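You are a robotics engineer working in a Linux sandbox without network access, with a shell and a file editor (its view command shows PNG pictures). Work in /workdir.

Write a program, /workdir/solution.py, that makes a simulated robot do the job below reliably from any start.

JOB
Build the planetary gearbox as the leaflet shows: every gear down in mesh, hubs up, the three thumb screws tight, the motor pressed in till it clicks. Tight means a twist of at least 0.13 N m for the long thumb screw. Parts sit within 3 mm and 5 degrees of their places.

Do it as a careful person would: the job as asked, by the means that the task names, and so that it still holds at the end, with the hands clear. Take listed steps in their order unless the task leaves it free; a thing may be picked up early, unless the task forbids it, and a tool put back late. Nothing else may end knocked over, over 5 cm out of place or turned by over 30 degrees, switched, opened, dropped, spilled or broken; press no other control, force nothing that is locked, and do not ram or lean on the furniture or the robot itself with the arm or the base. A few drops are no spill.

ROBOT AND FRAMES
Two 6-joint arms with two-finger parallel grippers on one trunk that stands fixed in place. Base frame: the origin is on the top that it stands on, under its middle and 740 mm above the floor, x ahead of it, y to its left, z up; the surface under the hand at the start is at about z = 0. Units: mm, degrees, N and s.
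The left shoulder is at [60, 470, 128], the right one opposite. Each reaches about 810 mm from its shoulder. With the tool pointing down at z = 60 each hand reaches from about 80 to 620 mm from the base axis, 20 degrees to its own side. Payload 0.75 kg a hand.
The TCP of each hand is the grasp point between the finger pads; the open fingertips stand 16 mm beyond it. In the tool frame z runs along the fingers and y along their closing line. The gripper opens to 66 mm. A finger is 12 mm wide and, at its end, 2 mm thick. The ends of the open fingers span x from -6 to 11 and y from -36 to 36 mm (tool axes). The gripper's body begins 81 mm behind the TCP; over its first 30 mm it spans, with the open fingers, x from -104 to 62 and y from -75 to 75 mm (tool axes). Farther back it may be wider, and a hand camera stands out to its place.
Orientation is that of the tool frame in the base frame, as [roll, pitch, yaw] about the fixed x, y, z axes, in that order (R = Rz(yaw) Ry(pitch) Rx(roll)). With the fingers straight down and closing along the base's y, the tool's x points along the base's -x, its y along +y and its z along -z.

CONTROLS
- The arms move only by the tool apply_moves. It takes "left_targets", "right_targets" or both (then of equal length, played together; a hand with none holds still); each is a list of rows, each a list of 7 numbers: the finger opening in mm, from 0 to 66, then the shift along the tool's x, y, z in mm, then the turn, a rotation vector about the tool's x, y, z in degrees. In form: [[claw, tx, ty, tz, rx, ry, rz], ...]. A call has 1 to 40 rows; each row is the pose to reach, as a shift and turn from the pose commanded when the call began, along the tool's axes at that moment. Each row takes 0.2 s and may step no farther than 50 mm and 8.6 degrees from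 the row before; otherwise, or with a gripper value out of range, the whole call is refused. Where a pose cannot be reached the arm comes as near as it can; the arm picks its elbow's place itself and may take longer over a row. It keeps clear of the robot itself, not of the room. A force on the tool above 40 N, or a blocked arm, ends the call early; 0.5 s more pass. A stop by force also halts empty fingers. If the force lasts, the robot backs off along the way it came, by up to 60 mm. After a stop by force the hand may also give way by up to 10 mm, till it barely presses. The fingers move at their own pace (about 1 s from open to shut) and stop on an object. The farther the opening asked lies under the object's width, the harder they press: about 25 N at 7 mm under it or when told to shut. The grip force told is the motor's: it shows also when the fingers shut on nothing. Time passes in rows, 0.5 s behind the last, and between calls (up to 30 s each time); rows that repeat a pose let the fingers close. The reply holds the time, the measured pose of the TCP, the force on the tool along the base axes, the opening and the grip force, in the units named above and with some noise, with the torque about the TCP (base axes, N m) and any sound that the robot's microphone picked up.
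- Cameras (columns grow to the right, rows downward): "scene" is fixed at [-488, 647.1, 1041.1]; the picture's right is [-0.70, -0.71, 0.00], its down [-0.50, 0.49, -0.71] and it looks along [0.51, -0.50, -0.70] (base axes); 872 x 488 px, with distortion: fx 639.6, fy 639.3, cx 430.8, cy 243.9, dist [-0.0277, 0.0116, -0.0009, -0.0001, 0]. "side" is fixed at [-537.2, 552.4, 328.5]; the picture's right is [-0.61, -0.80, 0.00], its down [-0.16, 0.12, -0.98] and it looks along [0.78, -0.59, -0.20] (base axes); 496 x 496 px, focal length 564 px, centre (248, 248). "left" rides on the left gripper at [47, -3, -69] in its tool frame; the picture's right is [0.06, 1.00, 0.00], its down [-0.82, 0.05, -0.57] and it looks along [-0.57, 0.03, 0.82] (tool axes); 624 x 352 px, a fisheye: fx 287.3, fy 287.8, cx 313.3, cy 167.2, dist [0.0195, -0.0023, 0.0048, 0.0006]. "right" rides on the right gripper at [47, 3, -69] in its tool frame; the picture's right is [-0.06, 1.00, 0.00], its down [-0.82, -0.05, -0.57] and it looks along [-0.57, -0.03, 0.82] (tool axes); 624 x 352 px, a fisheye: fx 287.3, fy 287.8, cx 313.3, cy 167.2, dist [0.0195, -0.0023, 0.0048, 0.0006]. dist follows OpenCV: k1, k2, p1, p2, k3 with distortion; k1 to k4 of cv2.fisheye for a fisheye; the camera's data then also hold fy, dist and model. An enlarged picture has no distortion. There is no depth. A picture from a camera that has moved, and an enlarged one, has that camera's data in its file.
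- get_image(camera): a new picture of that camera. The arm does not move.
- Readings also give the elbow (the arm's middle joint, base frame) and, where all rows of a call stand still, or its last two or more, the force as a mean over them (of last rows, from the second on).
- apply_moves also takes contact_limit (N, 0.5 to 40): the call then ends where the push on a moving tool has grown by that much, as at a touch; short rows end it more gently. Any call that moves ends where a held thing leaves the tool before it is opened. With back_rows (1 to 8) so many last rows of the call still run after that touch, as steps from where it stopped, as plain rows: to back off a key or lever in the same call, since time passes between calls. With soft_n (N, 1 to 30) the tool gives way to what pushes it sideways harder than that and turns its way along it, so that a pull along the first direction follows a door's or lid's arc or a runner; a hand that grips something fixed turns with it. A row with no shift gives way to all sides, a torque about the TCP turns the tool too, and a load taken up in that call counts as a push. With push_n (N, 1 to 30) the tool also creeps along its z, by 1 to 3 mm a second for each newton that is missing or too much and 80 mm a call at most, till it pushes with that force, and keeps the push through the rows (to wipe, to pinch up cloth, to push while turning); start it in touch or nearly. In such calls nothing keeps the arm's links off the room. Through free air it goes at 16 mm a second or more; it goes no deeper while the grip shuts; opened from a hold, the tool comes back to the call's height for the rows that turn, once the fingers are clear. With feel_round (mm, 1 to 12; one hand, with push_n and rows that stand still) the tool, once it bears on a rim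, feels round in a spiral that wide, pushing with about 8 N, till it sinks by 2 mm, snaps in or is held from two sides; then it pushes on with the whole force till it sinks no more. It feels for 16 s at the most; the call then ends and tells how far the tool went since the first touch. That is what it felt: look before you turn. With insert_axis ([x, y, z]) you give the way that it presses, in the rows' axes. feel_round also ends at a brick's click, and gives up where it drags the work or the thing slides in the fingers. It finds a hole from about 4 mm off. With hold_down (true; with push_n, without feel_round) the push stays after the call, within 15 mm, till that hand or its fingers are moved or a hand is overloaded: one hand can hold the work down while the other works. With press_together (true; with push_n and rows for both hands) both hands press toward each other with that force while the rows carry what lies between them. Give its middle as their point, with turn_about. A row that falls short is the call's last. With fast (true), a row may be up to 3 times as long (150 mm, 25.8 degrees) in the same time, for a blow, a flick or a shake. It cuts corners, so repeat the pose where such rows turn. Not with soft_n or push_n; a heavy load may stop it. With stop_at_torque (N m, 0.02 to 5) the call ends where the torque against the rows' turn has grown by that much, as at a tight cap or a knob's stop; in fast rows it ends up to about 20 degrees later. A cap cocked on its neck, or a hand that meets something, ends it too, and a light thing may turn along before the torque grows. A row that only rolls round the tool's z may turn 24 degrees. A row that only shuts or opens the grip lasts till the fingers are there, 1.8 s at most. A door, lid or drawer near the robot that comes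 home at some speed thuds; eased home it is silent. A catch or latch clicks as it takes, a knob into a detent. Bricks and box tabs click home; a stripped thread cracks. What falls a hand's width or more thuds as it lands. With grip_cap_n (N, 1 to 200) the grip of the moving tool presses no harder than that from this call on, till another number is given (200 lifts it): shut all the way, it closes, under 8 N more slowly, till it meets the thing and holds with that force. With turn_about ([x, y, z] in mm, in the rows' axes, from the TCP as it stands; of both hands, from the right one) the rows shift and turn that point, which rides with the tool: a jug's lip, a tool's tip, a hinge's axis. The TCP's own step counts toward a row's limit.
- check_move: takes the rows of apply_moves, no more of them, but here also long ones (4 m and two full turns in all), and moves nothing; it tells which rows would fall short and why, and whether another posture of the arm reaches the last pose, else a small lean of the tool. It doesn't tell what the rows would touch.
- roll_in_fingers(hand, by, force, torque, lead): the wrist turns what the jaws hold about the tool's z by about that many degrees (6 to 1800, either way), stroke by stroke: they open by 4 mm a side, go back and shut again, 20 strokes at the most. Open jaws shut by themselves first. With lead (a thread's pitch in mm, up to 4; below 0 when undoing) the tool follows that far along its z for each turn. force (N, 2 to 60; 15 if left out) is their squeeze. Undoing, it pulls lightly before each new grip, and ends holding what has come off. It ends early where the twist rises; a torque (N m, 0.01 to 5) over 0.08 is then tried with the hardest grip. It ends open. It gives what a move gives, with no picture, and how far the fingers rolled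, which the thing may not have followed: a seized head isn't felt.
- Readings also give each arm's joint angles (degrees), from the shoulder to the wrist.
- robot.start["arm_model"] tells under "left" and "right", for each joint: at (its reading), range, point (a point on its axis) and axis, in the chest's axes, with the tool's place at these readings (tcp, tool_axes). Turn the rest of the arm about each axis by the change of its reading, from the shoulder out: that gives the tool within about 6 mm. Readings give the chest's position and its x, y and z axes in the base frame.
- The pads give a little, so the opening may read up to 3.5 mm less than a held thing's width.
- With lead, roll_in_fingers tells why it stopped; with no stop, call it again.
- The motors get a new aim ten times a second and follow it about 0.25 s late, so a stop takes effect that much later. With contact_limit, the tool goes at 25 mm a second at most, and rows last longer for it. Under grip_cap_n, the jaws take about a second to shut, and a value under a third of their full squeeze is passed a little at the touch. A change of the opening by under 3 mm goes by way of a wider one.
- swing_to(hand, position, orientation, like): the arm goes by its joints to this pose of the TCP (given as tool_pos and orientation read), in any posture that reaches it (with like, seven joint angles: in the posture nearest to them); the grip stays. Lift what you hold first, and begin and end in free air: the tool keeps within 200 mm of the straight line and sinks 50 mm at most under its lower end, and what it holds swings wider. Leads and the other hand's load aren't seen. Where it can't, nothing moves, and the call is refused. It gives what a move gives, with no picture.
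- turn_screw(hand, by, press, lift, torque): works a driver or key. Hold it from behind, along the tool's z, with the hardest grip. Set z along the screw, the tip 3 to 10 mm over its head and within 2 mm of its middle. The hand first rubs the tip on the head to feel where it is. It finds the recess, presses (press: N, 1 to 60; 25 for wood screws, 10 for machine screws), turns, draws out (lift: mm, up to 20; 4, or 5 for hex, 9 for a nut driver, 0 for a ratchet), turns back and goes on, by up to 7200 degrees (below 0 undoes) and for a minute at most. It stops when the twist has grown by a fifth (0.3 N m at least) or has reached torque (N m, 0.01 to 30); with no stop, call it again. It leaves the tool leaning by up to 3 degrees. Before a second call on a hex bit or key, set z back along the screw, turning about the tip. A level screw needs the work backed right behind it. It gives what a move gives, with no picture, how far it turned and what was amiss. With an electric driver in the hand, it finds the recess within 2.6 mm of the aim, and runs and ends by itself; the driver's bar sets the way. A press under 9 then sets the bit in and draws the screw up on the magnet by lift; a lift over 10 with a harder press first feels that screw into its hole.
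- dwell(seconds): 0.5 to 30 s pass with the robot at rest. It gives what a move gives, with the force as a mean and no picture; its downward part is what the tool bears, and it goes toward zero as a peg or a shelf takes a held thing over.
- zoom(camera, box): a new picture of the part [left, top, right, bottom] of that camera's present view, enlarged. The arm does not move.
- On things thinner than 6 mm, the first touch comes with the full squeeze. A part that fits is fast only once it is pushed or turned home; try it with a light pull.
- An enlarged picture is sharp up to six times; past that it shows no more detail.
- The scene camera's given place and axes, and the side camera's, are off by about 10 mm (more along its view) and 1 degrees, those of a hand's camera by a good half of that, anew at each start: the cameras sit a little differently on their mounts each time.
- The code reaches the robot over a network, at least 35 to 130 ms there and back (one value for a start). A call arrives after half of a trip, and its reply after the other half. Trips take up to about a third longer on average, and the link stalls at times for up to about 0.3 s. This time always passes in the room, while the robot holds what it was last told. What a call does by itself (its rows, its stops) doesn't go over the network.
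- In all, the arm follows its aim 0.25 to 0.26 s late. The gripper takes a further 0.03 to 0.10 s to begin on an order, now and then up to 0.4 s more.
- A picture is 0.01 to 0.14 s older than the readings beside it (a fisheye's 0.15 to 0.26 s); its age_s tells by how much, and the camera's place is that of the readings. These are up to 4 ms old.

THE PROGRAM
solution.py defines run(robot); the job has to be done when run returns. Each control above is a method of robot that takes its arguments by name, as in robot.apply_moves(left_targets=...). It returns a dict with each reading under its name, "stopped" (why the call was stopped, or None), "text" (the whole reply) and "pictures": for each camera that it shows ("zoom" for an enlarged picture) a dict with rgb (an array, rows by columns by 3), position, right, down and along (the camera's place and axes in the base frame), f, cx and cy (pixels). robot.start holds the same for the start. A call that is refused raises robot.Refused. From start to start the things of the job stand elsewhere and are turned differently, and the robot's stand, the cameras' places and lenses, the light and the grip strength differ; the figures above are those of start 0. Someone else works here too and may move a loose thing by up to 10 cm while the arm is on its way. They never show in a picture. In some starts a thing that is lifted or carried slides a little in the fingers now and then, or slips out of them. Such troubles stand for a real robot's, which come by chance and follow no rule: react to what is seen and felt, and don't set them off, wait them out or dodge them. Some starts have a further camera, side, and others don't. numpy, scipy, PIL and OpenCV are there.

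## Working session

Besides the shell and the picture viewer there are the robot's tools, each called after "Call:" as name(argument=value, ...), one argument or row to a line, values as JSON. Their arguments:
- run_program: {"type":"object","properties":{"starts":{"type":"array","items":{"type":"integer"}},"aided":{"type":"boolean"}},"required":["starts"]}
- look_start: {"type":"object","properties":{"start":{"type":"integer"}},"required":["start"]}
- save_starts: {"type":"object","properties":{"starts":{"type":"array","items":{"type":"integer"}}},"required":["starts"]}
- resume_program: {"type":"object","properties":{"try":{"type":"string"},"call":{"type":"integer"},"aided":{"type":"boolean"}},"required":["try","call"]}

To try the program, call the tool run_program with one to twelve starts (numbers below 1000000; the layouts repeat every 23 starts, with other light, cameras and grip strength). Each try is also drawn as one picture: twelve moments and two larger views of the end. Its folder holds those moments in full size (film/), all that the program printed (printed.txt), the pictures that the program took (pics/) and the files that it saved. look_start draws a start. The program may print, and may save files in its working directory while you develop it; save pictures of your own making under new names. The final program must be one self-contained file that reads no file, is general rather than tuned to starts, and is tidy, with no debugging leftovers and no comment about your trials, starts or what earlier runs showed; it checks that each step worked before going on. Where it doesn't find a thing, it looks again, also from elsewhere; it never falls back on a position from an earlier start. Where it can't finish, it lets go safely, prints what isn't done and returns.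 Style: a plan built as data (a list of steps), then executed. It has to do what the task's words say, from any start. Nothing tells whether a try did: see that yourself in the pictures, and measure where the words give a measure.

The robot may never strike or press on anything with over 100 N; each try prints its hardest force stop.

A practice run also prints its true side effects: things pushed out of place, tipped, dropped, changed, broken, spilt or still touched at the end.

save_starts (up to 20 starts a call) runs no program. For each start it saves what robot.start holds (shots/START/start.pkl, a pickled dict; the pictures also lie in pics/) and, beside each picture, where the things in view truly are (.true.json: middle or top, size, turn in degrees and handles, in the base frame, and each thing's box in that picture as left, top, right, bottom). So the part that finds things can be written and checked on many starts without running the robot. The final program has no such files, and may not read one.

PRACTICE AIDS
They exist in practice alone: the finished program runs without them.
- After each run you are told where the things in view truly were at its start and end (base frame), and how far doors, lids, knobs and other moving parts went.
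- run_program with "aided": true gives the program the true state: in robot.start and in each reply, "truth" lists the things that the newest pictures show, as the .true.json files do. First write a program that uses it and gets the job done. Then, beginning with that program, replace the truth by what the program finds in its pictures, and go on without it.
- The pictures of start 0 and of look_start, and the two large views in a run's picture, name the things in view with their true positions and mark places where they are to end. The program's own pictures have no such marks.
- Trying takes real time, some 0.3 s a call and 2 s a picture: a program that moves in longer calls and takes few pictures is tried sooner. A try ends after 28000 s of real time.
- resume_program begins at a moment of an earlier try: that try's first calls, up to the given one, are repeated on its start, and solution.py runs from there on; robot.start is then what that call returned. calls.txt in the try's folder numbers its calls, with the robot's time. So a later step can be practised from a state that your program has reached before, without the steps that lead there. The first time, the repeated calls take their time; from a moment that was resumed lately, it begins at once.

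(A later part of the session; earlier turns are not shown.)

```bash
cd /workdir && cat src/40_belief.py src/50_arm.py
```

```text
# ---------------------------------------------------------------- what is believed of the world

class Belief:
    """A Kalman filter over a tree of frames: the arms with their errors, the cameras and the parts."""

    def __init__(self):
        self.nodes, self.P = [], np.zeros((0, 0))

    def enter(self, node, covariance):
        node.slots = slice(len(self.P), len(self.P) + len(covariance))
        self.nodes.append(node)
        self.P = block_diag(self.P, covariance)

    def between(self, frame, node):
        """The node's pose in the frame (None: the base), and how its small motions follow from the state's."""
        if frame is None:
            return node.place(), node.slopes()
        T = inv(frame.place()) @ node.place()
        return T, node.slopes() - adjoint(inv(T)) @ frame.slopes()

    def doubt(self, frame, node):
        A = self.between(frame, node)[1]
        return A @ self.P @ A.T

    def learn(self, frame, node, fit, noise):
        """Takes in a fit that was made with this belief, widened by the noise, as its prior."""
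        moved = np.zeros(len(self.P))
        for _ in range(3):
            T, A = self.between(frame, node)
            total = self.P @ A.T @ np.linalg.solve(A @ self.P @ A.T + noise, untwist(inv(T) @ fit.T) + A @ moved)
            for other in self.nodes:
                other.shift((total - moved)[other.slots])
            moved = total
        link = self.P @ A.T
        self.P = self.P - link @ np.linalg.solve(np.eye(6) + fit.information @ (A @ link + noise), fit.information) @ link.T
        self.P = (self.P + self.P.T) / 2

    def assume(self, frame, node, T, covariance):
        """Takes in that the node lies at that pose in the frame."""
        now, prior, information = self.between(frame, node)[0], self.doubt(frame, node), inv(covariance)
        best = now @ twist(prior @ np.linalg.solve(prior + covariance, untwist(inv(now) @ T)))
        self.learn(frame, node, Fit(best, information, 1.0, 0), 1e-12 * np.eye(6))


class Node:
    """A frame that is fixed to its parent, with an uncertain pose."""

    def __init__(self, belief, parent, local, covariance):
        self.belief, self.parent, self.local = belief, parent, local
        belief.enter(self, covariance)

    def place(self):
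        return self.parent.place() @ self.local if self.parent else self.local

    def slopes(self):
        A = adjoint(inv(self.local)) @ self.parent.slopes() if self.parent else np.zeros((6, len(self.belief.P)))
        A[:, self.slots] += np.eye(6)
        return A

    def shift(self, change):
        self.local = self.local @ twist(change)

    def loosen(self, covariance, about=(0, 0, 0)):
        """It may have moved."""
        A = adjoint(pose(p=about))
        self.belief.P[self.slots, self.slots] += A @ covariance @ A.T

    def fade(self, keep, covariance):
        """Forgets all but that share of what was learnt about its departure from the parent."""
        self.local = twist(keep * untwist(self.local))
        self.belief.P[self.slots] *= keep
        self.belief.P[:, self.slots] *= keep
        self.loosen((1 - keep ** 2) * covariance)

    def hang_on(self, parent):
        """From now on it moves with that frame."""
        change = np.eye(len(self.belief.P))
        self.local, change[self.slots] = self.belief.between(parent, self)
        self.parent, self.belief.P = parent, change @ self.belief.P @ change.T


class Part(Node):
    def __init__(self, belief, kind, parent, local, covariance):
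        super().__init__(belief, parent, local, covariance)
        self.kind = kind

    def middle(self):
        return carry(self.place(), self.kind.middle)

    def holder(self):
        """The shape and pose of what it stands in, as a list, if it is of a kind that needs one."""
        stands = self.kind.holder and tilt_of(self.place()) < 10
        return [(holder_shape(*self.kind.holder), self.place())] if stands else []


class Chain:
    """An arm's six joints: its model, its readings, and how far the joints truly stand off these."""

    USED = [0, 1, 3, 4, 5, 6]

    def __init__(self, belief, start, side):
        model, chest = start["arm_model"][side], np.array(start["chest position"])
        axes = np.array(model["axis"])[self.USED]
        self.axes, self.points = axes / norm(axes, axis=1, keepdims=True), np.array(model["point"])[self.USED] + chest
        self.zero, self.limits = np.radians(model["at"])[self.USED], np.radians(model["range"])[self.USED]
        self.home = pose(Rotation.from_matrix(np.transpose(model["tool_axes"])).as_matrix(), model["tcp"] + chest)
        self.q, self.errors = self.zero, np.zeros(8)
        self.belief, self.parent = belief, Node(belief, None, np.eye(4), spread(0.5, 0.15, 0.01))
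        belief.enter(self, np.diag(np.radians([1.5, 0.5, 0.5, 3, 2.5, 3, 0.4, 0.6]) ** 2))

    def forward(self, q):
        """The tool's pose, and its motion in the base frame for a turn of each joint."""
        T, axes, points = np.eye(4), [], []
        for axis, point, angle in zip(self.axes, self.points, q - self.zero):
            axes.append(T[:3, :3] @ axis)
            points.append(carry(T, point))
            R = turn(axis * angle)
            T = T @ pose(R, point - R @ point)
        T = T @ self.home
        return T, np.vstack([np.cross(axes, T[:3, 3] - points).T, np.transpose(axes)])

    def inverse(self, goal, q):
        for _ in range(40):
            T, J = self.forward(q)
            change = np.linalg.lstsq(J, np.r_[goal[:3, 3] - T[:3, 3], turn_vector(goal[:3, :3] @ T[:3, :3].T)], rcond=None)[0]
            q = q + change / max(1.0, np.abs(change).max() / 0.3)
            if np.abs(change).max() < 1e-5:
                break
        return q

    def levers(self, q):
        """How far the hand's weight acts from each joint, in half metres."""
        return -self.forward(q)[1][2] / 500

    def offsets(self, q):
        """The matrix that turns the errors (a fixed offset a joint, and the sag of two) into angles."""
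        return np.c_[np.eye(6), np.diag(self.levers(q))[:, 1:3]]

    def place(self):
        return self.parent.place() @ self.forward(self.q + self.offsets(self.q) @ self.errors)[0]

    def slopes(self):
        T, J = self.forward(self.q + self.offsets(self.q) @ self.errors)
        A = adjoint(inv(T)) @ self.parent.slopes()
        A[:, self.slots] += adjoint(pose(T[:3, :3].T)) @ J @ self.offsets(self.q)
        return A

    def shift(self, change):
        self.errors = self.errors + change

    def readings_for(self, goal, near):
        """The joint readings at which the tool truly has that pose."""
        q = self.inverse(inv(self.parent.place()) @ goal, near)
        return q - self.offsets(q) @ self.errors

# ---------------------------------------------------------------- an arm with its gripper and camera

class Trouble(Exception):
    """A step did not work."""


class Lost(Trouble):
    """The gearbox is not where it was."""


def read_pose(reply, side):
    return pose(Rotation.from_euler("xyz", reply[side + "_orientation"], degrees=True).as_matrix(), reply[side + "_tool_pos"])


def camera_pose(picture):
    axes = np.transpose([picture[key] for key in ("right", "down", "along")])
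    return pose(Rotation.from_matrix(axes).as_matrix(), picture["position"])


def between(A, B, step=25.0, degrees=5.5):
    """The poses on the straight way from A to B, without A."""
    spin = turn_vector(B[:3, :3] @ A[:3, :3].T)
    n = max(1, math.ceil(max(norm(B[:3, 3] - A[:3, 3]) / step, math.degrees(norm(spin)) / degrees)))
    return [pose(turn(spin * k) @ A[:3, :3], A[:3, 3] + k * (B[:3, 3] - A[:3, 3])) for k in np.arange(1, n + 1) / n]


def raised(T, height):
    return pose(p=(0, 0, height)) @ T


def facing_of(T):
    return yaw_of(T @ DOWN)


def lean_of(T):
    return tilt_of(T @ DOWN)


class Arm:
    PLAY = adjoint(pose(p=WRIST)) @ spread(0.25, 0.13, 0.25) @ adjoint(pose(p=WRIST)).T
    LINK = 303.0
    ELBOW_ROOM = {"left": 220.0, "right": 130.0}    # a wall stands behind the right arm

    def __init__(self, robot, side, belief):
        self.robot, self.side, self.sign = robot, side, 1 if side == "left" else -1
        self.lens, self.chain = robot.start["pictures"][side], Chain(belief, robot.start, side)
        self.tool = Node(belief, self.chain, np.eye(4), self.PLAY)
        self.fingers = Node(belief, self.tool, np.eye(4), spread(0.1, 0.1, 0.1))
        self.command = self.reading = read_pose(robot.start, side)
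        self.mount = inv(self.reading) @ camera_pose(self.lens)
        self.camera = Node(belief, self.tool, self.mount, spread(5, 0.6, 0.6))
        self.opening, self.held, self.hold, self.facing, self.pinned, self.clicked = 66.0, None, None, 0.0, False, False
        self.bias, self.heading, self.pressing = np.zeros(6), np.zeros(6), 0.0
        self.read(robot.start)

    def ask(self, control, **arguments):
        try:
            return getattr(self.robot, control)(**arguments)
        except self.robot.Refused as refusal:
            raise Trouble(f"the robot refused {control}: {refusal}") from None

    def read(self, reply):
        self.reply, self.width = reply, reply[self.side + "_width"]
        self.clicked |= any(sound in str(reply.get("heard")) for sound in ("snap", "click"))
        self.push = reply.get(self.side + "_mean force", reply[self.side + "_contact_force"])[2]
        self.track(read_pose(reply, self.side), np.radians(reply[self.side + "_joint angles"])[Chain.USED])

    def track(self, reading, joints):
        moved = untwist(inv(self.reading) @ reading)
        self.reading, self.chain.q = reading, self.chain.inverse(reading, joints)
        self.tool.fade(math.exp(-0.02 - norm(moved[:3]) / 80 - norm(moved[3:]) / 0.3), self.PLAY)

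    def place(self):
        return self.tool.place()

    def joints_for(self, goal, near=None):
        return self.chain.readings_for(goal @ inv(self.tool.local), self.chain.q if near is None else near)

    def lead(self, q):
        """How far the motors' aim must lie ahead of the joints, against weight and friction."""
        load = max(0.35, self.chain.levers(q)[1])
        weight, friction = np.array([0, -1.15 * load, -0.38, 0, 0, 0]), np.array([0.1, 0.85 * load, 0.23, 0.2, 0.15, 0.08])
        return np.radians(weight + friction * self.heading) + self.bias

    def rows(self, commands):
        steps = [untwist(inv(self.command) @ C) for C in commands]
        return {self.side + "_targets": [[self.opening, *v[:3].tolist(), *np.degrees(v[3:]).tolist()] for v in steps]}

    def send(self, commands, exact=True, **options):
        """Gives the motors these aims, in as few calls as can be."""
        commands = [C for A, B in zip([self.command, *commands], commands) for C in between(A, B, 48, 8.3)]
        for first in range(0, len(commands), 40):
            batch = commands[first:first + 40]
            self.read(self.ask("apply_moves", **self.rows(batch), **options))
            self.command = batch[-1]
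            fault = self.reply["stopped"] or self.fell_short()
            if fault:
                self.halted()
                if exact or self.reply["stopped"]:
                    raise Trouble(f"the {self.side} arm did not get through: {fault}")
                return

    def fell_short(self):
        return next((why for key, why in self.reply.items() if "out of reach" in key), None)

    def halted(self):
        """After a stop the arm holds itself where it is, and rows count from there."""
        self.command, self.heading, self.pressing, self.pinned = self.reading, np.zeros(6), 0.0, False
        self.bias = self.bias - self.lead(self.chain.q)

    def rise_to(self, height):
        for _ in range(4):
            if self.place()[2, 3] < height - 4:
                self.send([raised(self.command, height - self.place()[2, 3])], exact=False)

    def follow(self, goals, rest=0):
        """Takes the tool through these true poses."""
        if min(map(self.elbow_room, goals)) < min(0.0, self.elbow_room(self.place())):
            raise Trouble(f"the {self.side} elbow would come too near the wall")
        q, commands = self.chain.q, []
        for goal in goals:
            q, before = self.joints_for(goal, q), q
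            self.heading = np.where(np.abs(q - before) > math.radians(0.02), np.sign(q - before), self.heading)
            commands.append(self.chain.forward(q + self.lead(q))[0])
        self.send(commands + commands[-1:] * rest)

    def move(self, goal, rest=0, step=25.0):
        self.follow(between(self.place(), goal, step), rest)

    def swing(self, goal):
        """Goes there by the joints, which also tells anew what the motors aim at."""
        self.heading, self.bias = np.zeros(6), np.zeros(6)
        q = np.clip(self.joints_for(goal), *(self.chain.limits + (0.08, -0.08)).T)
        aim = self.chain.forward(q + self.lead(q))[0]
        angles = Rotation.from_matrix(aim[:3, :3]).as_euler("xyz", degrees=True)
        self.read(self.ask("swing_to", hand=self.side, position=aim[:3, 3].tolist(), orientation=angles.tolist(),
                           like=np.degrees(np.insert(q, 2, 0)).tolist()))
        self.command, self.pinned = aim, True
        if self.reply["stopped"]:
            self.halted()
            raise Trouble(f"the {self.side} arm did not get through: {self.reply['stopped']}")

    def miss(self, goal, point=TIP):
        """How far that point of the tool is from where the goal puts it."""
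        return carry(self.place(), point) - carry(goal, point)

    def arrive(self, goal, point, rest):
        """Brings that point of the tool straight down onto its goal. A slight swivel about it keeps all joints
        sliding, so that their friction is the same each time and the miss can be learnt."""
        spot = carry(goal, point)
        outward = (spot - self.chain.points[0]) * (1, 1, 0)
        start = pose(turn(outward / norm(outward) * math.radians(1.3)), spot + (0, 0, 12)) @ pose(p=-spot) @ goal
        self.follow([*between(self.place(), start), start, *between(start, goal, 4.5)], rest)
        miss = self.joints_for(goal) - self.chain.q
        self.bias = np.clip(self.bias + np.interp(norm(self.miss(goal)), (1.5, 4), (0.35, 0.9)) * miss, -0.04, 0.04)

    def settle(self, goal, tolerance, point=TIP, height=1.5, tries=12, rest=2):
        """Arrives again and again till the miss is small, asking a little less each time."""
        for attempt in range(tries):
            self.arrive(goal, point, rest)
            miss = self.miss(goal, point) / (1 + 0.12 * attempt)
            if norm(miss[:2]) < tolerance and abs(miss[2]) < height:
                return

    def sink(self, depth, step=3.0, rest=3):
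        """Goes on straight down from where the tool is, with the motors' aim as far ahead as it is now."""
        q, start = self.chain.q, self.place()
        ahead = self.chain.inverse(self.command, q) - q
        commands = [self.chain.forward(self.joints_for(goal) + ahead)[0] for goal in between(start, raised(start, -depth), step)]
        self.send(commands + commands[-1:] * rest)

    def relax(self):
        """Takes the friction's share out of the motors' aim, so that the hand does not creep on."""
        self.heading = np.zeros(6)
        self.send([self.chain.forward(self.chain.q + self.lead(self.chain.q))[0]])

    def grip(self, opening, rest=1, **options):
        self.opening = float(np.clip(opening, 0, 66))
        self.send([self.command] * (1 + rest), exact=False, **options)

    def holds(self):
        return self.width > self.opening + 2.5

    def roll(self):
        """How far the last joint has turned the hand clockwise from its middle."""
        return -self.sign * math.degrees(self.chain.q[5])

    def roll_to(self, degrees, opening, press=0.0, step=23.0, **options):
        """Sets the fingers and turns the last joint to that angle, pressing down meanwhile. Tells if a torque ended it."""
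        by = min(degrees, 160) - self.roll()
        count, shift = max(1, math.ceil(abs(by) / step)), press - self.pressing
        rows = [[opening, 0, 0, 0, 0, 0, 0]] * 2 + [[opening, 0, 0, shift, 0, 0, by * k / count] for k in range(count + 1)]
        self.read(self.ask("apply_moves", **{self.side + "_targets": rows}, **options))
        self.command, self.opening, self.pressing = self.command @ flat(z=shift, yaw=by), opening, press
        stopped = self.reply["stopped"] or self.fell_short()
        if stopped:
            self.halted()
            if "torque" not in stopped:
                raise Trouble(f"the {self.side} hand did not get round: {stopped}")
        return bool(stopped)

    def press(self, force):
        """Pushes along the fingers with that force for a moment."""
        self.read(self.ask("apply_moves", **self.rows([self.command] * 16), push_n=force))
        self.halted()

    def bearings(self, T):
        """The direction of the arm at that pose of the tool, and how far the hand is turned from it (degrees)."""
        x, y, _ = carry(T, WRIST) - self.chain.points[1]
        direction = math.degrees(math.atan2(y, x))
        return direction, wrap(facing_of(T) - direction)

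    def halfway(self, A, B):
        """The pose between two others, on the way round that keeps the last joint off its ends."""
        half = flat(yaw=(sum(self.bearings(B)) - sum(self.bearings(A))) / 2)[:3, :3]
        first, second = half @ A[:3, :3], half.T @ B[:3, :3]
        return pose(turn(turn_vector(second @ first.T) / 2) @ first, (A[:3, 3] + B[:3, 3]) / 2)

    def strain(self, T):
        """How awkward a pose is: by the turn of the hand, the stretch of the arm and the room behind the elbow."""
        wrist, roll = carry(T, WRIST) - self.chain.points[1], self.bearings(T)[1]
        excess = np.array([2.5 * (norm(wrist) - 530), 3 * (150 - norm(wrist[:2])), 6 * (abs(roll) - 150),
                           6 * (25 - self.elbow_room(T))])
        return wrap(facing_of(T) + 10 * self.sign) ** 2 + (excess.clip(0) ** 2).sum()

    def elbow_room(self, T):
        """How much farther the elbow may swing outward at that pose of the tool."""
        wrist = carry(T, WRIST) - self.chain.points[1]
        rise = math.atan2(wrist[2], norm(wrist[:2])) + math.acos(min(1.0, norm(wrist) / (2 * self.LINK)))
        return self.ELBOW_ROOM[self.side] - self.sign * self.LINK * math.cos(rise) * wrist[1] / norm(wrist[:2])

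    def reaches(self, goals):
        """Whether the arm can go through these poses, and a little past the last, without meeting its limits or the robot."""
        inward = min((axis[:2] - goals[-1][:2, 3] for axis in (np.zeros(3), self.chain.points[0])), key=norm)
        q, commands = self.joints_for(self.halfway(self.place(), goals[0])), []
        for goal in [*goals, flat(*6 * inward / norm(inward), -8) @ goals[-1]]:
            q = self.joints_for(goal, q)
            leeway = np.ptp(self.chain.limits, axis=1) / 2 - np.abs(q - self.chain.limits.mean(1))
            if leeway.min() < 0.1 or q[4] < 0.35 or self.elbow_room(goal) < 3:
                return False
            commands.append(self.chain.forward(q)[0])
        return not any("fall short" in key for key in self.ask("check_move", **self.rows(commands)))

    def picture(self, points, margin=1.1):
        """An enlarged picture that holds these points of the base frame."""
        seen = carry(inv(self.camera.place()), points)
        seen = seen[:, :2] / np.maximum(seen[:, 2:], 10)
        (u, v), half = (seen.max(0) + seen.min(0)) / 2, np.clip(margin * np.ptp(seen, axis=0).max() / 2, 0.19, 0.8)
        u, v = np.clip(u, half - 1.3, 1.3 - half), np.clip(v, -0.55, 0.55)
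        lens = np.array([[self.lens["f"], 0, self.lens["cx"]], [0, self.lens["fy"], self.lens["cy"]], [0, 0, 1]])
        left, middle, right = cv2.fisheye.distortPoints(np.array([[[u - half, v], [u, v], [u + half, v]]]), lens,
                                                        np.array(self.lens["dist"], float))[0]
        rows, columns = self.lens["rgb"].shape[:2]
        y = float(np.clip((left[1] + 2 * middle[1] + right[1]) / 4, 11, rows - 11))
        box = [max(0.0, float(left[0])), y - 10, min(float(columns), float(right[0])), y + 10]
        picture = self.ask("zoom", camera=self.side, box=box)["pictures"]["zoom"]
        self.track(camera_pose(picture) @ inv(self.mount), self.chain.q)
        return View(picture)
```

```bash
cd /workdir && cat src/60_cell.py
```

```text
# ---------------------------------------------------------------- seeing and getting about

VANTAGES = ((170, 150), (190, 310), (70, 335), (70, 190), (150, 360), (30, 260), (110, 100), (270, 230), (270, 60))
GAUGING = ((0, 0, 134, 0, 0), (0, 30, 114, -70, 0), (10, -40, 104, 35, 12), (0, 110, 154, -50, -10))


def hull(part):
    """Points of the base frame that enclose the part."""
    ring = [polar(part.kind.radius, a) for a in range(0, 360, 30)]
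    return carry(part.place(), [[x, y, z] for x, y in ring for z in (0, part.kind.height)])


def resting(kind, R, point, ray):
    """The pose of a part, turned by R, with its middle on the ray through the point and its lowest spot at that point's height."""
    T = R @ pose(p=-kind.middle)
    return pose(p=point - ray * kind.shape.span(T)[0] / ray[2]) @ T


def keep_off(way, point, centre, distance):
    """Bends the way so that this point of the tool comes no nearer to an upright axis than it need."""
    rays = [(carry(T, point) - centre) * (1, 1, 0) for T in way]
    least = min(distance, norm(rays[0]), norm(rays[-1]))
    return [pose(p=ray * max(0.0, least / norm(ray) - 1)) @ T for T, ray in zip(way, rays)]


class Cell:
    """The two arms and all that they know of the table."""

    def __init__(self, robot):
        self.belief = Belief()
        self.arms = {side: Arm(robot, side, self.belief) for side in ("left", "right")}
        self.stand = Part(self.belief, STAND, None, flat(180), spread(0.3, 0.05, 0))
        self.loose, self.built, self.holders, self.active = [], [self.stand], [], None
        self.homes, self.last_seen, self.front, self.upset = [], {}, 999.0, False

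    def things(self, near, distance, without=None):
        """The shapes and poses of what stands within that distance of a point."""
        things = [(p.kind.shape, p.place()) for p in self.built + self.loose if p is not without]
        things += self.holders + [holder for p in self.loose for holder in p.holder()]
        return [(shape, T) for shape, T in things if norm(T[:2, 3] - near[:2]) < distance]

    # seeing

    def blur(self, frame, node, shape):
        """The errors of a fit that its edges do not show: those of the lens and of the model."""
        middle = shape.points.mean(0)
        eye = inv(self.belief.between(frame, node)[0])[:3, 3] - middle
        angle = math.degrees(0.08 / norm(shape.points - middle, axis=1).mean())
        noise = spread(0.05 + 0.0003 * norm(eye), angle, angle)
        noise[:3, :3] += 0.003 ** 2 * np.outer(eye, eye)
        return adjoint(pose(p=middle)) @ noise @ adjoint(pose(p=middle)).T

    def screens(self, arm, place, without=None):
        """What may hide a thing at that place from the arm's camera."""
        back = inv(arm.camera.place())
        things = self.things(place[:3, 3], 130, without) + [(p.kind.shape, p.place()) for p in [arm.held] if p not in (None, without)]
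        return [(finger_shape(round(arm.width)), back @ arm.place(), 1.5), *((shape, back @ T, 0.6) for shape, T in things)]

    def observe(self, arm, view, part, least=0.33):
        """Fits the part to the picture and learns from it, if it is there. A surprise is put down to the part's moving."""
        shape, others = part.kind.shape, self.screens(arm, part.place(), part)
        T, noise = self.belief.between(arm.camera, part)[0], self.blur(arm.camera, part, shape)
        doubt = self.belief.doubt(arm.camera, part) + noise
        fit = view.locate(shape, T, doubt, others)
        if not fit.beats(least):
            return False
        change = untwist(inv(T) @ fit.T)
        if change @ np.linalg.solve(doubt, change) > 4.5 ** 2:
            part.loosen(np.diag(change ** 2))
            if part in self.built:
                self.stand.loosen(spread((norm(change[:2]), norm(change[:2]), 0), 0, math.degrees(change[5])))
            fit = view.fit(shape, T, doubt + np.diag(change ** 2), others, fit.T)
        self.belief.learn(arm.camera, part, fit, noise)
        return True

    def look(self, arm, part, margin=1.25, least=0.33):
        return self.observe(arm, arm.picture(hull(part), margin), part, least)

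    def seek(self, arm, part, doubts, margin=1.25, about=(0, 0, 0)):
        """Looks for the part at its place, and then farther and farther from it."""
        for doubt in doubts:
            part.loosen(doubt, about)
            if self.look(arm, part, margin):
                return True
        return False

    def look_at_work(self, arm):
        """Sees the gearbox anew, and what the hand holds over it."""
        covers = [p for p in self.built if p.kind in (BLUE, GREEN, LID)]
        marks = [p for p in self.built if p.kind in (STAND, RING) or p in covers[-1:]]
        for part in marks[1:]:
            part.loosen(spread(0.07, 0.1, 2 if part.kind in (BLUE, GREEN) else 0.15))
        top = marks[-1].place()[2, 3] + marks[-1].kind.height
        frame = carry(self.stand.place(), [[*polar(60, a), z] for a in range(0, 360, 30) for z in (top - 25, top)])
        for shift, turned_by, margin in ((0.2, 0.15, 1.0), (4, 3, 1.1), (14, 8, 1.5), (35, 12, 2.5)):
            self.stand.loosen(spread((shift, shift, 0), 0, turned_by))
            view = arm.picture(frame, margin)
            if any([self.observe(arm, view, part, 0.33 if shift < 5 else 0.4) for part in marks[::-1]]):
                return shift < 5 or self.look_at_work(arm)
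        raise Lost("the gearbox is not to be seen")

    def spot(self, arm, view, kind):
        """Adds the parts of that kind which the picture shows and which are not yet known."""
        camera = arm.camera.place()
        known = [(p.kind.shape, inv(camera) @ p.place()) for p in self.built + self.loose]
        for score, x, y, yaw in Plan(view, camera, kind.rests + kind.level, known).spot(kind.outline, self.missing(kind) + 2):
            if self.missing(kind) < 1 or score < (0.18 if kind.shape.colour else 0.3):
                break
            if any(norm(p.place()[:2, 3] - (x, y)) < 14 for p in self.loose):
                continue
            place = flat(x, y, kind.rests, yaw)
            ray = carry(inv(place), camera[:3, 3]) - (0, 0, kind.level)
            doubt = spread(2, 0.7, 120)
            doubt[:3, :3] += 5 ** 2 * np.outer(ray, ray) / ray[2] ** 2
            others = self.screens(arm, place)
            if kind.holder:
                others.append((holder_shape(*kind.holder), inv(camera) @ place, 2))
            fit = view.locate(kind.shape, inv(camera) @ place, doubt, others)
            if fit.beats(0.25) and view.painted_share(kind.shape, fit.T, others) > 0.4:
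                self.admit(arm, kind, fit, doubt * np.r_[np.ones(5), 0.002])

    def admit(self, arm, kind, fit, doubt):
        """Adds the part that the fit shows, if a closer picture bears it out."""
        self.loose.append(Part(self.belief, kind, arm.camera, fit.T, doubt))
        self.loose[-1].hang_on(None)
        if not self.look(arm, self.loose[-1], 1.5, kind.sure):
            self.loose.pop()

    def hunt(self, arm, view, kind):
        """Adds a part of that kind that has fallen and may lie any way up, on the table or on the gearbox."""
        camera, fell = arm.camera.place(), self.last_seen[kind]
        known = [(shape, T) for shape, T, _ in self.screens(arm, camera)[:1]]
        known += [(shape, inv(camera) @ T) for shape, T in self.things(fell, 999) if kind.shape.colour in (None, shape.colour)]
        heaps = Plan(view, camera, BOARD + 10, known).heaps(kind.shape.colour, kind.size, 5)
        heaps = sorted(heaps, key=lambda heap: -heap[0] / (100 + norm(heap[1:] - fell[:2])))
        for _, x, y in [heap for heap in heaps if heap[0] > 0.03 and heap[1] < self.front + 20][:3]:
            if self.missing(kind) > 0:
                self.identify(arm, kind, np.array([x, y, BOARD + 10]), BOARD / 2)

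    def identify(self, arm, kind, point, level):
        """Adds the part that lies at that level on the line of sight to the point, if there is one."""
        ray = point - arm.camera.place()[:3, 3]
        view = arm.picture(point + 2 * kind.size * np.array([[1, 0, 0], [0, 1, 0], [-1, 0, 0], [0, -1, 0]]))
        back, foot = inv(arm.camera.place()), point + ray * (level - point[2]) / ray[2]
        guesses = [back @ resting(kind, R, foot, ray) for R in orientations(15, kind.shape.period)]
        others = self.screens(arm, pose(p=foot))
        fit = view.search(kind.shape, guesses, kind.size, others)
        if fit.beats(0.3) and view.painted_share(kind.shape, fit.T, others) > 0.4:
            self.admit(arm, kind, fit, spread(4, 3, 3))

    def missing(self, kind):
        held = [arm.held for arm in self.arms.values() if arm.held]
        return kind.count - sum(p.kind is kind for p in self.built + self.loose + held)

    def overlook(self, x, y):
        """A wide picture from high over that place."""
        arm = self.arm_at(y)
        arm.opening = 66.0
        self.travel(arm, min((tips_at(x, y, 195, yaw * arm.sign, 20) for yaw in (0, -40, -80)), key=arm.strain), rest=4)
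        return arm, arm.picture(carry(arm.camera.place(), [[-0.62, -0.62, 1], [0.62, 0.62, 1]] * np.array(100)), 1.0)

    def scan(self, x, y):
        arm, view = self.overlook(x, y)
        for kind in LOOSE:
            if self.missing(kind) > 0 and self.upset:
                self.hunt(arm, view, kind)
            if self.missing(kind) > 0:
                self.spot(arm, view, kind)

    def find(self, kind):
        """The loose part of that kind that is nearest to the stand; looks round if any is not known."""
        near = self.last_seen.setdefault(kind, self.stand.middle())[:2]
        best = np.clip(near - (40, 0), (70, -330), (270, 330))
        places = [(x, sign * y) for x, y in VANTAGES for sign in (1, -1)] + [tuple(best)] * int(norm(best) > 150)
        for x, y in sorted(places, key=lambda place: (place[1] * near[1] < 0, norm(place - best))):
            if self.missing(kind) < 1:
                break
            self.scan(x, y)
        parts = [p for p in self.loose if p.kind is kind]
        if not parts:
            raise Trouble(f"no {kind.name} is to be seen")
        return min(parts, key=lambda p: norm(p.place()[:2, 3] - self.stand.place()[:2, 3]))

    # getting about

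    def arm_at(self, y):
        """The arm on that side, with the other one out of its way."""
        arm = self.arms["left" if y > 0 else "right"]
        if self.active not in (None, arm):
            self.park(self.active)
        self.active = arm
        return arm

    def park(self, arm):
        self.travel(arm, tips_at(200, 320 * arm.sign, 205))

    def clear_height(self, arm, T):
        """The height of the TCP at which the hand, at that pose, passes over everything with what it holds."""
        points = [BODY.points[::2], finger_shape(round(arm.opening)).points[::6]]
        if arm.held:
            points.append(carry(arm.held.local, arm.held.kind.shape.points[::3]))
        points = carry(T, np.vstack(points))
        lift = 56 - points[:, 2].min()
        for shape, place in self.things(T[:3, 3], 330):
            solid = carry(place, shape.points)
            middle = solid.mean(0)
            over = norm(points[:, :2] - middle[:2], axis=1) < norm(solid[:, :2] - middle[:2], axis=1).max() + 25
            lift = (solid[:, 2].max() - points[over, 2]).max(initial=lift)
        return T[2, 3] + lift + 16

    def room(self, T, opening, floor, without=None):
        """How far the hand, at that pose, keeps from the table, the leaflet and all that is known."""
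        fingers, body = finger_shape(round(opening)), carry(T, BODY.points)
        room = min(fingers.span(T)[0] - floor, body[:, 2].min() - BOARD, (self.front + 0.6 * body[:, 2] - body[:, 0]).min())
        for shape, place in self.things(T[:3, 3], 260, without):
            if room > 0:
                room = min(room, BODY.room_to(shape, inv(T) @ place) - 3, fingers.room_to(shape, inv(T) @ place))
        return room

    def travel(self, arm, goal, rest=0):
        """Goes up, across and down to the goal, round the trunk and over all that is known."""
        if not arm.pinned:
            arm.rise_to(max(arm.place()[2, 3] + 8, self.clear_height(arm, arm.place())))
            arm.swing(raised(arm.place(), 4))
        start = arm.place()
        halfway = arm.halfway(start, goal)
        way = [start, *between(start, halfway, 18), *between(halfway, goal, 18)]
        way = keep_off(keep_off(way, WRIST, arm.chain.points[1], 195), (0, 0, 0), (0, 0, 0), 145)
        run = np.cumsum([0] + [norm(B[:2, 3] - A[:2, 3]) for A, B in zip(way, way[1:])])
        if run[-1] < 12:
            return arm.follow(way[1:], rest)
        needs = np.array([self.clear_height(arm, T) for T in way])
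        needs[[0, -1]] = np.maximum(needs[[0, -1]], (start[2, 3], goal[2, 3]))
        rising = np.maximum.accumulate(needs)
        heights = np.minimum(rising, np.maximum.accumulate(needs[::-1])[::-1])
        heights = (heights[None] - 0.9 * np.abs(run[None] - run[:, None])).max(1)
        way = [raised(T, z - T[2, 3]) for T, z in zip(way, heights)]
        arm.follow([*between(start, way[0], 15), *way, *between(way[-1], goal, 15)], rest)

    # getting to know the robot and the table

    def gauge_camera(self, arm):
        """Finds how the camera sits on the hand, from where it sees the fingers."""
        good = 0
        for opening in (46, 62, 30, 54, 38):
            arm.grip(opening, rest=3)
            shape = finger_shape(opening)
            view = arm.picture(carry(arm.place(), [[3, side * (opening / 2 + 16), 5] for side in (-1, 1)]), 1.2)
            T, noise = self.belief.between(arm.camera, arm.fingers)[0], self.blur(arm.camera, arm.fingers, shape)
            fit = view.locate(shape, T, self.belief.doubt(arm.camera, arm.fingers) + noise)
            if fit.score > 0.5:
                self.belief.learn(arm.camera, arm.fingers, fit, noise)
                good += 1
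            if good == 2:
                return
        raise Trouble(f"the {arm.side} camera does not show the fingers")

    def find_work(self):
        """Finds the gearbox, or its bare stand, from high above."""
        mark = [p for p in self.built if p.kind in (STAND, RING, LID)][-1]
        kind, z, yaw = mark.kind, mark.place()[2, 3], yaw_of(mark.place())
        for place in ((150, 40), (150, -40), (230, 60), (230, -60)):
            arm, view = self.overlook(*place)
            camera = arm.camera.place()
            for _, x, y, _ in Plan(view, camera, z + kind.level, []).spot(kind.outline, 2):
                fit = view.locate(kind.shape, inv(camera) @ flat(x, y, z, yaw), spread((5, 5, 8), 3, 120), self.screens(arm, camera)[:1])
                if fit.score > STAND.sure:
                    found = upright(camera @ fit.T) @ self.belief.between(mark, self.stand)[0]
                    self.stand.local = flat(*found[:2, 3], 0, yaw_of(found))
                    return self.stand.loosen(spread((25, 25, 0), 0, 5))
        raise Lost("the stand is not to be seen")

    def gauge_arm(self, arm):
        """Finds how far the joints stand off their readings, from views of the stand in different postures."""
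        (x, y), misses = self.stand.place()[:2, 3], 0
        for dx, dy, z, yaw, lean in GAUGING:
            self.travel(arm, tips_at(x + dx, y + arm.sign * dy, z, arm.sign * yaw, lean), rest=4)
            if not self.look(arm, self.stand, 0.9):
                self.stand.loosen(spread((3, 3, 0), 0, 2))
                misses += 1
        if misses > 1:
            raise Lost("the stand is not to be seen")

    def survey(self, _):
        """Gauges the cameras and the arms, and finds the stand and the parts."""
        for arm in self.arms.values():
            arm.swing(tips_at(200, 320 * arm.sign, 205))
            self.gauge_camera(arm)
        self.find_work()
        for sign in (self.active.sign, -self.active.sign):
            self.gauge_arm(self.arm_at(sign))
            for x, y in VANTAGES[:4]:
                self.scan(x, sign * y)
        for kind in LOOSE:
            self.last_seen[kind] = next((p for p in self.loose if p.kind is kind), self.stand).middle()
            self.find(kind)
        self.homes = [(p.kind, upright(p.place())) for p in self.loose]
        self.front = max(hull(p)[:, 0].max() for p in self.loose) + 30
```

```bash
cd /workdir && cat src/70_build.py src/80_plan.py
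```

```text
# ---------------------------------------------------------------- picking up and putting in

@dataclass
class Seat:
    """Where a part belongs, in the frame of the part that it sits on."""
    kind: Kind
    on: Kind
    at: tuple
    gates: tuple        # how high over its seat the part is when it meets each thing that guides it
    yaw: float = 0.0
    mesh: int = 0       # how far a gear must be turned for each degree that its carrier stands turned
    slack: float = 1.5  # how high over its seat it may be let go


AIMS = ((0, 0, 0), (0, 0, 0), (0.7, 0, 5), (-0.35, 0.6, -5), (-0.35, -0.6, 10), (0, 0, -10))
TIGHT = 0.13        # N m
RUN_DOWN = -4.1     # a thumb screw's height over its seat once its collar bears on the lid
HOME = 1.3          # the most that the motor seems to stand over its seat once it has clicked


class Builder(Cell):
    """Moves parts from the table into the gearbox."""

    # seats

    def last(self, kind):
        return next(p for p in reversed(self.built) if p.kind is kind)

    def part_in(self, seat):
        spot = carry(self.last(seat.on).place(), seat.at)
        return min((p for p in self.built if p.kind is seat.kind), key=lambda p: norm(p.place()[:3, 3] - spot))

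    def poses_in(self, seat):
        """The poses that the part may have in its seat, in the frame of the part under it."""
        carrier = yaw_of(self.belief.between(self.stand, self.last(seat.on))[0])
        yaw = seat.yaw + wrap(seat.mesh * carrier, 30)
        return [flat(*seat.at, yaw + a) for a in np.arange(0, 359, seat.kind.shape.period or 15)]

    def offset(self, part, seat):
        """How the part stands off its seat: the shift, and the tilt."""
        T = self.belief.between(self.last(seat.on), part)[0]
        return T[:3, 3] - seat.at, tilt_of(T)

    def gap(self, part, seat):
        return self.offset(part, seat)[0][2]

    # picking up

    def grips(self, arm, part):
        """The grips that have room where the part lies, the least awkward first: (hold, lean, the tool in the part's frame)."""
        kind, place, options = part.kind, part.place(), []
        for hold, lean in itertools.product(kind.holds, {*range(-180, 180, 10), *kind.leans}):
            for grip in hold.grips(lean):
                take = place @ grip
                if lean_of(take) < 62 and abs(take[2, 1]) < 0.45:
                    cost = (lean - kind.leans[0]) ** 2 + 2 * max(0, lean_of(take) - 25) ** 2 + 500 * kind.holds.index(hold)
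                    options.append((50 * cost + arm.strain(raised(take, 60)) + (200 * take[2, 1]) ** 2, hold, lean, grip))
        floor = min(BOARD, kind.shape.span(place)[0])
        for _, hold, lean, grip in sorted(options, key=lambda option: option[0]):
            take, wide = place @ grip, min(66.0, hold.width + 14)
            if (finger_shape(round(hold.width + 3)).room_to(kind.shape, inv(grip)) > 0.3
                    and self.room(take, hold.width + 3, floor, part) > 0.5
                    and all(self.room(raised(take, up), wide, floor) > 1 for up in (0, 12, 30))):
                yield hold, lean, grip

    def choose_grip(self, arm, part, seat):
        """A hold, the tool's pose in the part's frame, and the way that the hand faces over the seat. That is None where
        the part lies so that it must be set upright first."""
        kind, base, spare = part.kind, self.last(seat.on).place(), None
        for hold, lean, grip in itertools.islice(self.grips(arm, part), 60):
            take, usual = part.place() @ grip, (hold, lean) == (kind.holds[0], kind.leans[0])
            puts = [base @ T @ grip for T in self.poses_in(seat)] if hold is kind.holds[0] and lean in kind.leans else []
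            if (puts or not spare) and arm.reaches([raised(take, 60), take]):
                spare = spare or (hold, grip, None)
                for put in sorted(puts, key=arm.strain)[:3]:
                    if ((usual or self.room(put, hold.width + 6, BOARD) > 1) and arm.strain(raised(put, 40)) < 100 ** 2
                            and arm.reaches([raised(put, seat.gates[0] + 15), put])):
                        return hold, grip, facing_of(put)
        if not spare:
            raise Trouble(f"the {kind.name} is out of reach")
        return spare

    def resight(self, arm, part):
        """Sees a loose part anew. One that is gone from its place is forgotten."""
        if not self.seek(arm, part, (spread((1, 1, 0.3), 0.3, 1.5), spread((7, 7, 1), 0.5, 20))):
            self.loose.remove(part)
            raise Trouble(f"the {part.kind.name} is no longer where it was")

    @staticmethod
    def overlap(part, T):
        """How far the part stands up past the fingertips at that pose of the tool."""
        return part.kind.shape.span(part.place())[1] - carry(T, TIP)[2]

    def pick(self, part, seat):
        kind, arm = part.kind, self.arm_at(part.middle()[1])
        self.last_seen[kind] = part.middle()
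        arm.hold, grip, arm.facing = self.choose_grip(arm, part, seat)
        over = self.overlap(part, part.place() @ grip)
        arm.opening = min(66.0, arm.hold.width + 14)
        self.travel(arm, raised(part.place() @ grip, over + 22), rest=4)
        self.resight(arm, part)
        arm.settle(raised(part.place() @ grip, over + 2), 1.2, rest=4)
        self.resight(arm, part)
        goal = raised(part.place() @ grip, 0.4)
        arm.settle(goal, 0.8, height=0.6, tries=6)
        if norm(arm.miss(goal)) > 2.5:
            raise Trouble(f"the fingers did not get round the {kind.name}")
        arm.grip(arm.hold.width - 12, grip_cap_n=200)
        self.loose.remove(part)
        self.holders += part.holder()
        arm.held, arm.clicked = part, False
        part.hang_on(arm.tool)
        part.loosen(spread((0.7, 0.7, 0.3), 1, 2), about=carry(inv(part.local), TIP))
        arm.move(raised(arm.place(), kind.draw + 12), rest=4, step=8)
        self.inspect(arm)
        return arm

    def inspect(self, arm):
        """Sees how the part sits in the fingers."""
        part, doubts = arm.held, (spread(0.3, 0.7, 0.5), spread(2.5, 5, 6), spread(4, 10, 10))
        if not (arm.holds() and self.seek(arm, part, doubts, 1.1, carry(inv(part.local), TIP))):
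            raise Trouble(f"the {part.kind.name} is not to be seen in the fingers")

    # putting in

    def goal_in(self, arm, seat, aim=(0, 0, 0)):
        """The tool's pose at which the held part sits in its seat, or is shifted and turned a little from there."""
        base, aside = self.last(seat.on).place(), flat(*aim[:2], 0, aim[2] if seat.mesh else 0)
        return min((base @ T @ aside @ inv(arm.held.local) for T in self.poses_in(seat)),
                   key=lambda T: abs(wrap(facing_of(T) - arm.facing)))

    def lower(self, arm, seat):
        """Lowers the held part past one guide after the other; tells whether it got past them."""
        free = arm.push
        for depth in [gate - 7 for gate in seat.gates if gate > 12] + [-2.5]:
            for _ in range(4):
                arm.sink(self.gap(arm.held, seat) - depth)
                if self.gap(arm.held, seat) < depth + (3 if depth > 0 else 1.5) or arm.push > free + 3.5:
                    break
            if depth > 0 and self.gap(arm.held, seat) > depth + 4:
                return False
        return True

    def insert(self, arm, seat):
        part = arm.held
        for aim in AIMS:
            self.travel(arm, raised(self.goal_in(arm, seat), seat.gates[0] + 9), rest=4)
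            self.inspect(arm)
            self.look_at_work(arm)
            arm.settle(raised(self.goal_in(arm, seat, aim), seat.gates[0] + 3), 0.45, part.local[:3, 3])
            if self.lower(arm, seat):
                self.inspect(arm)
                self.look_at_work(arm)
                if self.gap(part, seat) < seat.slack:
                    return
        raise Trouble(f"the {seat.kind.name} does not go in")

    def let_go(self, arm, opening, parent=None):
        part, arm.held = arm.held, None
        part.hang_on(parent)
        part.loosen(spread(0.7, 1, 3 if part.kind.shape.period < 100 else 1.5))
        arm.grip(opening)
        arm.move(raised(arm.place(), self.overlap(part, arm.place()) + 14), rest=4, step=6)
        return part

    def sits(self, arm, part, seat):
        """Looks whether the part sits in its seat. If not, it counts as loose again, or as not yet found."""
        self.built.append(part)
        margin = 1.1 if part.kind.radius > 28 else 1.25
        seen = self.look(arm, part, margin)
        if not seen:
            self.travel(arm, tips_at(*carry(part.place(), (0, 0, part.kind.height + 18)), facing_of(arm.place())), rest=4)
            seen = self.seek(arm, part, (spread(0.1, 0.1, 0.1), spread(2.5, 4, 10), spread(5, 8, 30)), margin)
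        shift, tilt = self.offset(part, seat)
        if seen and shift[2] < seat.slack and norm(shift[:2]) < 2.5 and tilt < 4:
            return True
        self.built.remove(part)
        self.forget(part)
        if seen:
            part.hang_on(None)
            self.loose.append(part)
        return False

    def fit_part(self, seat):
        arm = self.pick(self.find(seat.kind), seat)
        if arm.facing is None:
            raise Trouble(f"the {seat.kind.name} has not been got upright")
        self.insert(arm, seat)
        part = self.let_go(arm, arm.hold.width + 6, self.last(seat.on))
        seated = self.sits(arm, part, seat)
        self.look_at_work(arm)
        if not seated:
            raise Trouble(f"the {seat.kind.name} does not sit in its place")

    # the thumb screws

    def over_screw(self, arm, screw, depth, facing=None):
        """The tool's pose with its axis on the screw's and the fingertips that far down its head."""
        facing = facing_of(arm.place()) if facing is None else facing
        return tips_at(*carry(screw.place(), (0, 0, SCREW.height - depth)), facing) @ pose(p=(TIP[0] - 0.3, 0, 0))

    def see_screw(self, arm, screw):
        if not self.seek(arm, screw, (spread((0.4, 0.4, 0.7), 0.2, 20), spread(2.5, 0.5, 20))):
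            raise Trouble("the thumb screw is not to be seen")

    def straddle(self, arm, screw):
        """Brings the open fingers round the screw's head, as deep as the lid's frame allows."""
        self.see_screw(arm, screw)
        room = self.belief.between(self.last(LID), screw)[0][2, 3] + SCREW.height - LID.height
        x, y, z = carry(inv(arm.place()) @ screw.place(), (0, 0, SCREW.height))
        if not (-1.2 < x < 2.2 and abs(y) < 1.4 and 4 < TIP[2] - z < room + 1.5):
            arm.settle(self.over_screw(arm, screw, min(7.0, room)), 0.6, height=0.8, tries=8)
            arm.relax()

    def tighten(self, seat):
        """Runs the screw down with a light grip, then turns it with the hardest grip till the twist is reached."""
        screw = self.part_in(seat)
        arm = self.arm_at(screw.place()[1, 3])
        wide = arm.opening = SCREW.holds[0].width + 5.5
        self.travel(arm, self.over_screw(arm, screw, -15, -30 * arm.sign), rest=4)
        self.look_at_work(arm)
        try:
            for _ in range(10):
                arm.roll_to(-160, wide)
                self.straddle(arm, screw)
                left = self.gap(screw, seat) - RUN_DOWN
                if left < 0:
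                    break
                if arm.roll_to(160, 0, 1.5, 23 if left > 0.9 else 12, grip_cap_n=16, stop_at_torque=0.07) and left < 1.3:
                    break
            for _ in range(4):
                arm.roll_to(min(0.0, arm.roll()), wide)
                self.straddle(arm, screw)
                reached = arm.roll_to(arm.roll() + 110, 0, step=5, grip_cap_n=200, stop_at_torque=TIGHT + 0.02)
                arm.roll_to(arm.roll() + 40, 0, step=4)
                self.see_screw(arm, screw)
                if reached and self.gap(screw, seat) < RUN_DOWN + 0.4:
                    return
            raise Trouble("the thumb screw does not get tight")
        finally:
            arm.grip(wide)
            arm.rise_to(arm.place()[2, 3] + 25)
            arm.roll_to(0, wide)

    # the motor

    def press_home(self, seat):
        """Unless the motor has clicked home already, presses on it with the fingertips till it does."""
        motor, arm = self.part_in(seat), self.active

        def above(height):
            return tips_at(*carry(motor.place(), (0, 0, MOTOR.height + height)), arm.facing)

        for force in (15, 25, 30):
            if arm.clicked and self.gap(motor, seat) < HOME:
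                return
            arm.opening = 20.0
            self.travel(arm, above(20), rest=4)
            arm.settle(above(2), 1.0)
            arm.press(force)
            self.travel(arm, above(20), rest=4)
            self.look_at_work(arm)
            motor.loosen(spread((0.5, 0.5, 3), 1.5, 1))
            self.look(arm, motor)
        if self.gap(motor, seat) > HOME:
            raise Trouble("the motor does not click home")

    # troubles

    def set_downs(self, arm):
        """The tool's poses at which the held part touches down, those that leave it nearest to upright first."""
        kind, grip = arm.held.kind, inv(arm.held.local)
        homes = [(other, T) for other, T in self.homes if T[1, 3] * arm.sign > 0]
        options = [T @ flat(yaw=a) @ grip for other, T in homes if other is kind and kind.holder for a in range(0, 360, 30)]
        spots = [np.r_[(A[:2, 3] + B[:2, 3]) / 2, BOARD] for (_, A), (_, B) in itertools.combinations_with_replacement(homes, 2)]
        taken = np.vstack([carry(T, shape.points[::9]) for shape, T in self.things(spots[0], 999)] + [np.zeros(3)])
        roomy = sorted(spots, key=lambda spot: -norm(taken[:, :2] - spot[:2], axis=1).min())
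        for spot, facing, lean in itertools.product(roomy[:4], range(-90, 91, 30), range(-60, 61, 4)):
            R = pose((tips_at(0, 0, 0, facing, lean) @ arm.held.local)[:3, :3])
            options.append(resting(kind, R, spot, np.array([0, 0, 1.0])) @ grip)
        least = 60 if kind.holder else 0
        return sorted(options, key=lambda T: arm.strain(raised(T, 60)) / 2000
                      + (abs(tilt_of(T @ arm.held.local) - least) + 9 if tilt_of(T @ arm.held.local) > 0.1 else 0))

    def set_down(self, arm):
        """Sets the held part down on its board and forgets it, as it may tip over or right itself."""
        part, kind, wide = arm.held, arm.held.kind, min(66.0, arm.hold.width + 14)
        for goal in self.set_downs(arm):
            place = goal @ part.local
            others = [(shape, T) for shape, T in self.things(place[:3, 3], 200) if norm(T[:3, 3] - place[:3, 3]) > 4]
            if (self.room(goal, wide, BOARD) > 0.5 and all(kind.shape.room_to(shape, inv(place) @ T) > 4 for shape, T in others)
                    and arm.reaches([raised(goal, 60), goal])):
                break
        else:
            raise Trouble(f"there is no room to set the {kind.name} down")
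        self.travel(arm, raised(goal, kind.draw + 12), rest=4)
        arm.settle(raised(goal, kind.draw + 4), 0.8, part.local[:3, 3])
        free = arm.push
        for _ in range(4):
            arm.sink(arm.miss(goal)[2] + 1)
            if arm.push > free + 3.5 or arm.miss(goal)[2] < 0.5:
                break
        self.forget(self.let_go(arm, wide))

    def forget(self, part):
        """The part has fallen somewhere near to where it was last known."""
        self.last_seen[part.kind], self.upset = part.middle(), True

    def recover(self, seat):
        """Empties the hands after a trouble. Tells whether the part has slipped out of them into its seat."""
        for arm in self.arms.values():
            if arm.held and arm.holds():
                self.set_down(arm)
            elif arm.held:
                part = self.let_go(arm, arm.hold.width + 6, self.last(seat.on))
                self.forget(part)
                if norm(self.offset(part, seat)[0][:2]) < 25:
                    part.local = min(self.poses_in(seat), key=lambda T: abs(wrap(yaw_of(T) - yaw_of(part.local))))
                    return self.sits(arm, part, seat)
        return False

    def carry_out(self, act, seat, tries=10):
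        trouble = None
        for _ in range(tries):
            try:
                if trouble and self.recover(seat):
                    return None
                if isinstance(trouble, Lost):
                    self.find_work()
                return act(self, seat)
            except Trouble as latest:
                trouble = latest
        raise trouble

    def withdraw(self):
        """Leaves the hands empty and clear of the work."""
        for arm in 3 * [self.active] if self.active else ():
            with contextlib.suppress(Trouble):
                if arm.held and arm.holds():
                    self.set_down(arm)
                return self.park(arm)

# ---------------------------------------------------------------- the plan

SCREW_SEATS = [Seat(SCREW, LID, (*leg, -51), (85.6, 54, 29), slack=3) for leg in LEGS]
MOTOR_SEAT = Seat(MOTOR, LID, (0, 0, 34.6), (14, 10.4), slack=9)

PLAN = [
    ("finding the stand and the parts", Builder.survey, None),
    ("the bearing into the stand", Builder.fit_part, Seat(BEARING, STAND, (0, 0, 36.7), (3.4,), slack=2.2)),
    ("the blue carrier into the bearing", Builder.fit_part, Seat(BLUE, STAND, (0, 0, 18.6), (26.3,), 60)),
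    ("the lower ring gear onto the stand", Builder.fit_part, Seat(RING, STAND, (0, 0, 32.2), (3.2,))),
    *[(f"planet gear {n} onto the blue carrier", Builder.fit_part, Seat(PLANET, BLUE, (*pin, 32.8), (15.2,), 15, -3))
      for n, pin in enumerate(PINS, 1)],
    ("the green carrier between the planets", Builder.fit_part, Seat(GREEN, BLUE, (0, 0, 32.8), (8.8,), 0, 3)),
    ("the upper ring gear onto the lower", Builder.fit_part, Seat(RING, STAND, (0, 0, 57.1), (3.2,))),
    *[(f"planet gear {n} onto the green carrier", Builder.fit_part, Seat(PLANET, GREEN, (*pin, 24.8), (15.2,), 15, -3))
      for n, pin in enumerate(PINS, 4)],
    ("the sun gear between the planets", Builder.fit_part, Seat(SUN, GREEN, (0, 0, 24.8), (8.8,), 0, 3)),
    ("the lid onto the ring gears", Builder.fit_part, Seat(LID, STAND, (0, 0, 81.9), (4,))),
    *[(f"thumb screw {n} through the lid", Builder.fit_part, seat) for n, seat in enumerate(SCREW_SEATS, 1)],
    *[(f"thumb screw {n} tight", Builder.tighten, seat) for n, seat in enumerate(SCREW_SEATS, 1)],
    ("the motor into the lid", Builder.fit_part, MOTOR_SEAT),
    ("the motor pressed home", Builder.press_home, MOTOR_SEAT),
]


def run(robot):
    builder, steps = Builder(robot), list(PLAN)
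    try:
        while steps:
            builder.carry_out(*steps[0][1:])
            del steps[0]
        print("The gearbox is built.")
    except (Trouble, ArithmeticError, ValueError, cv2.error) as trouble:
        print(f"Stopped: {trouble}.")
        print("Not done:", "; ".join(title for title, _, _ in steps))
    builder.withdraw()
```

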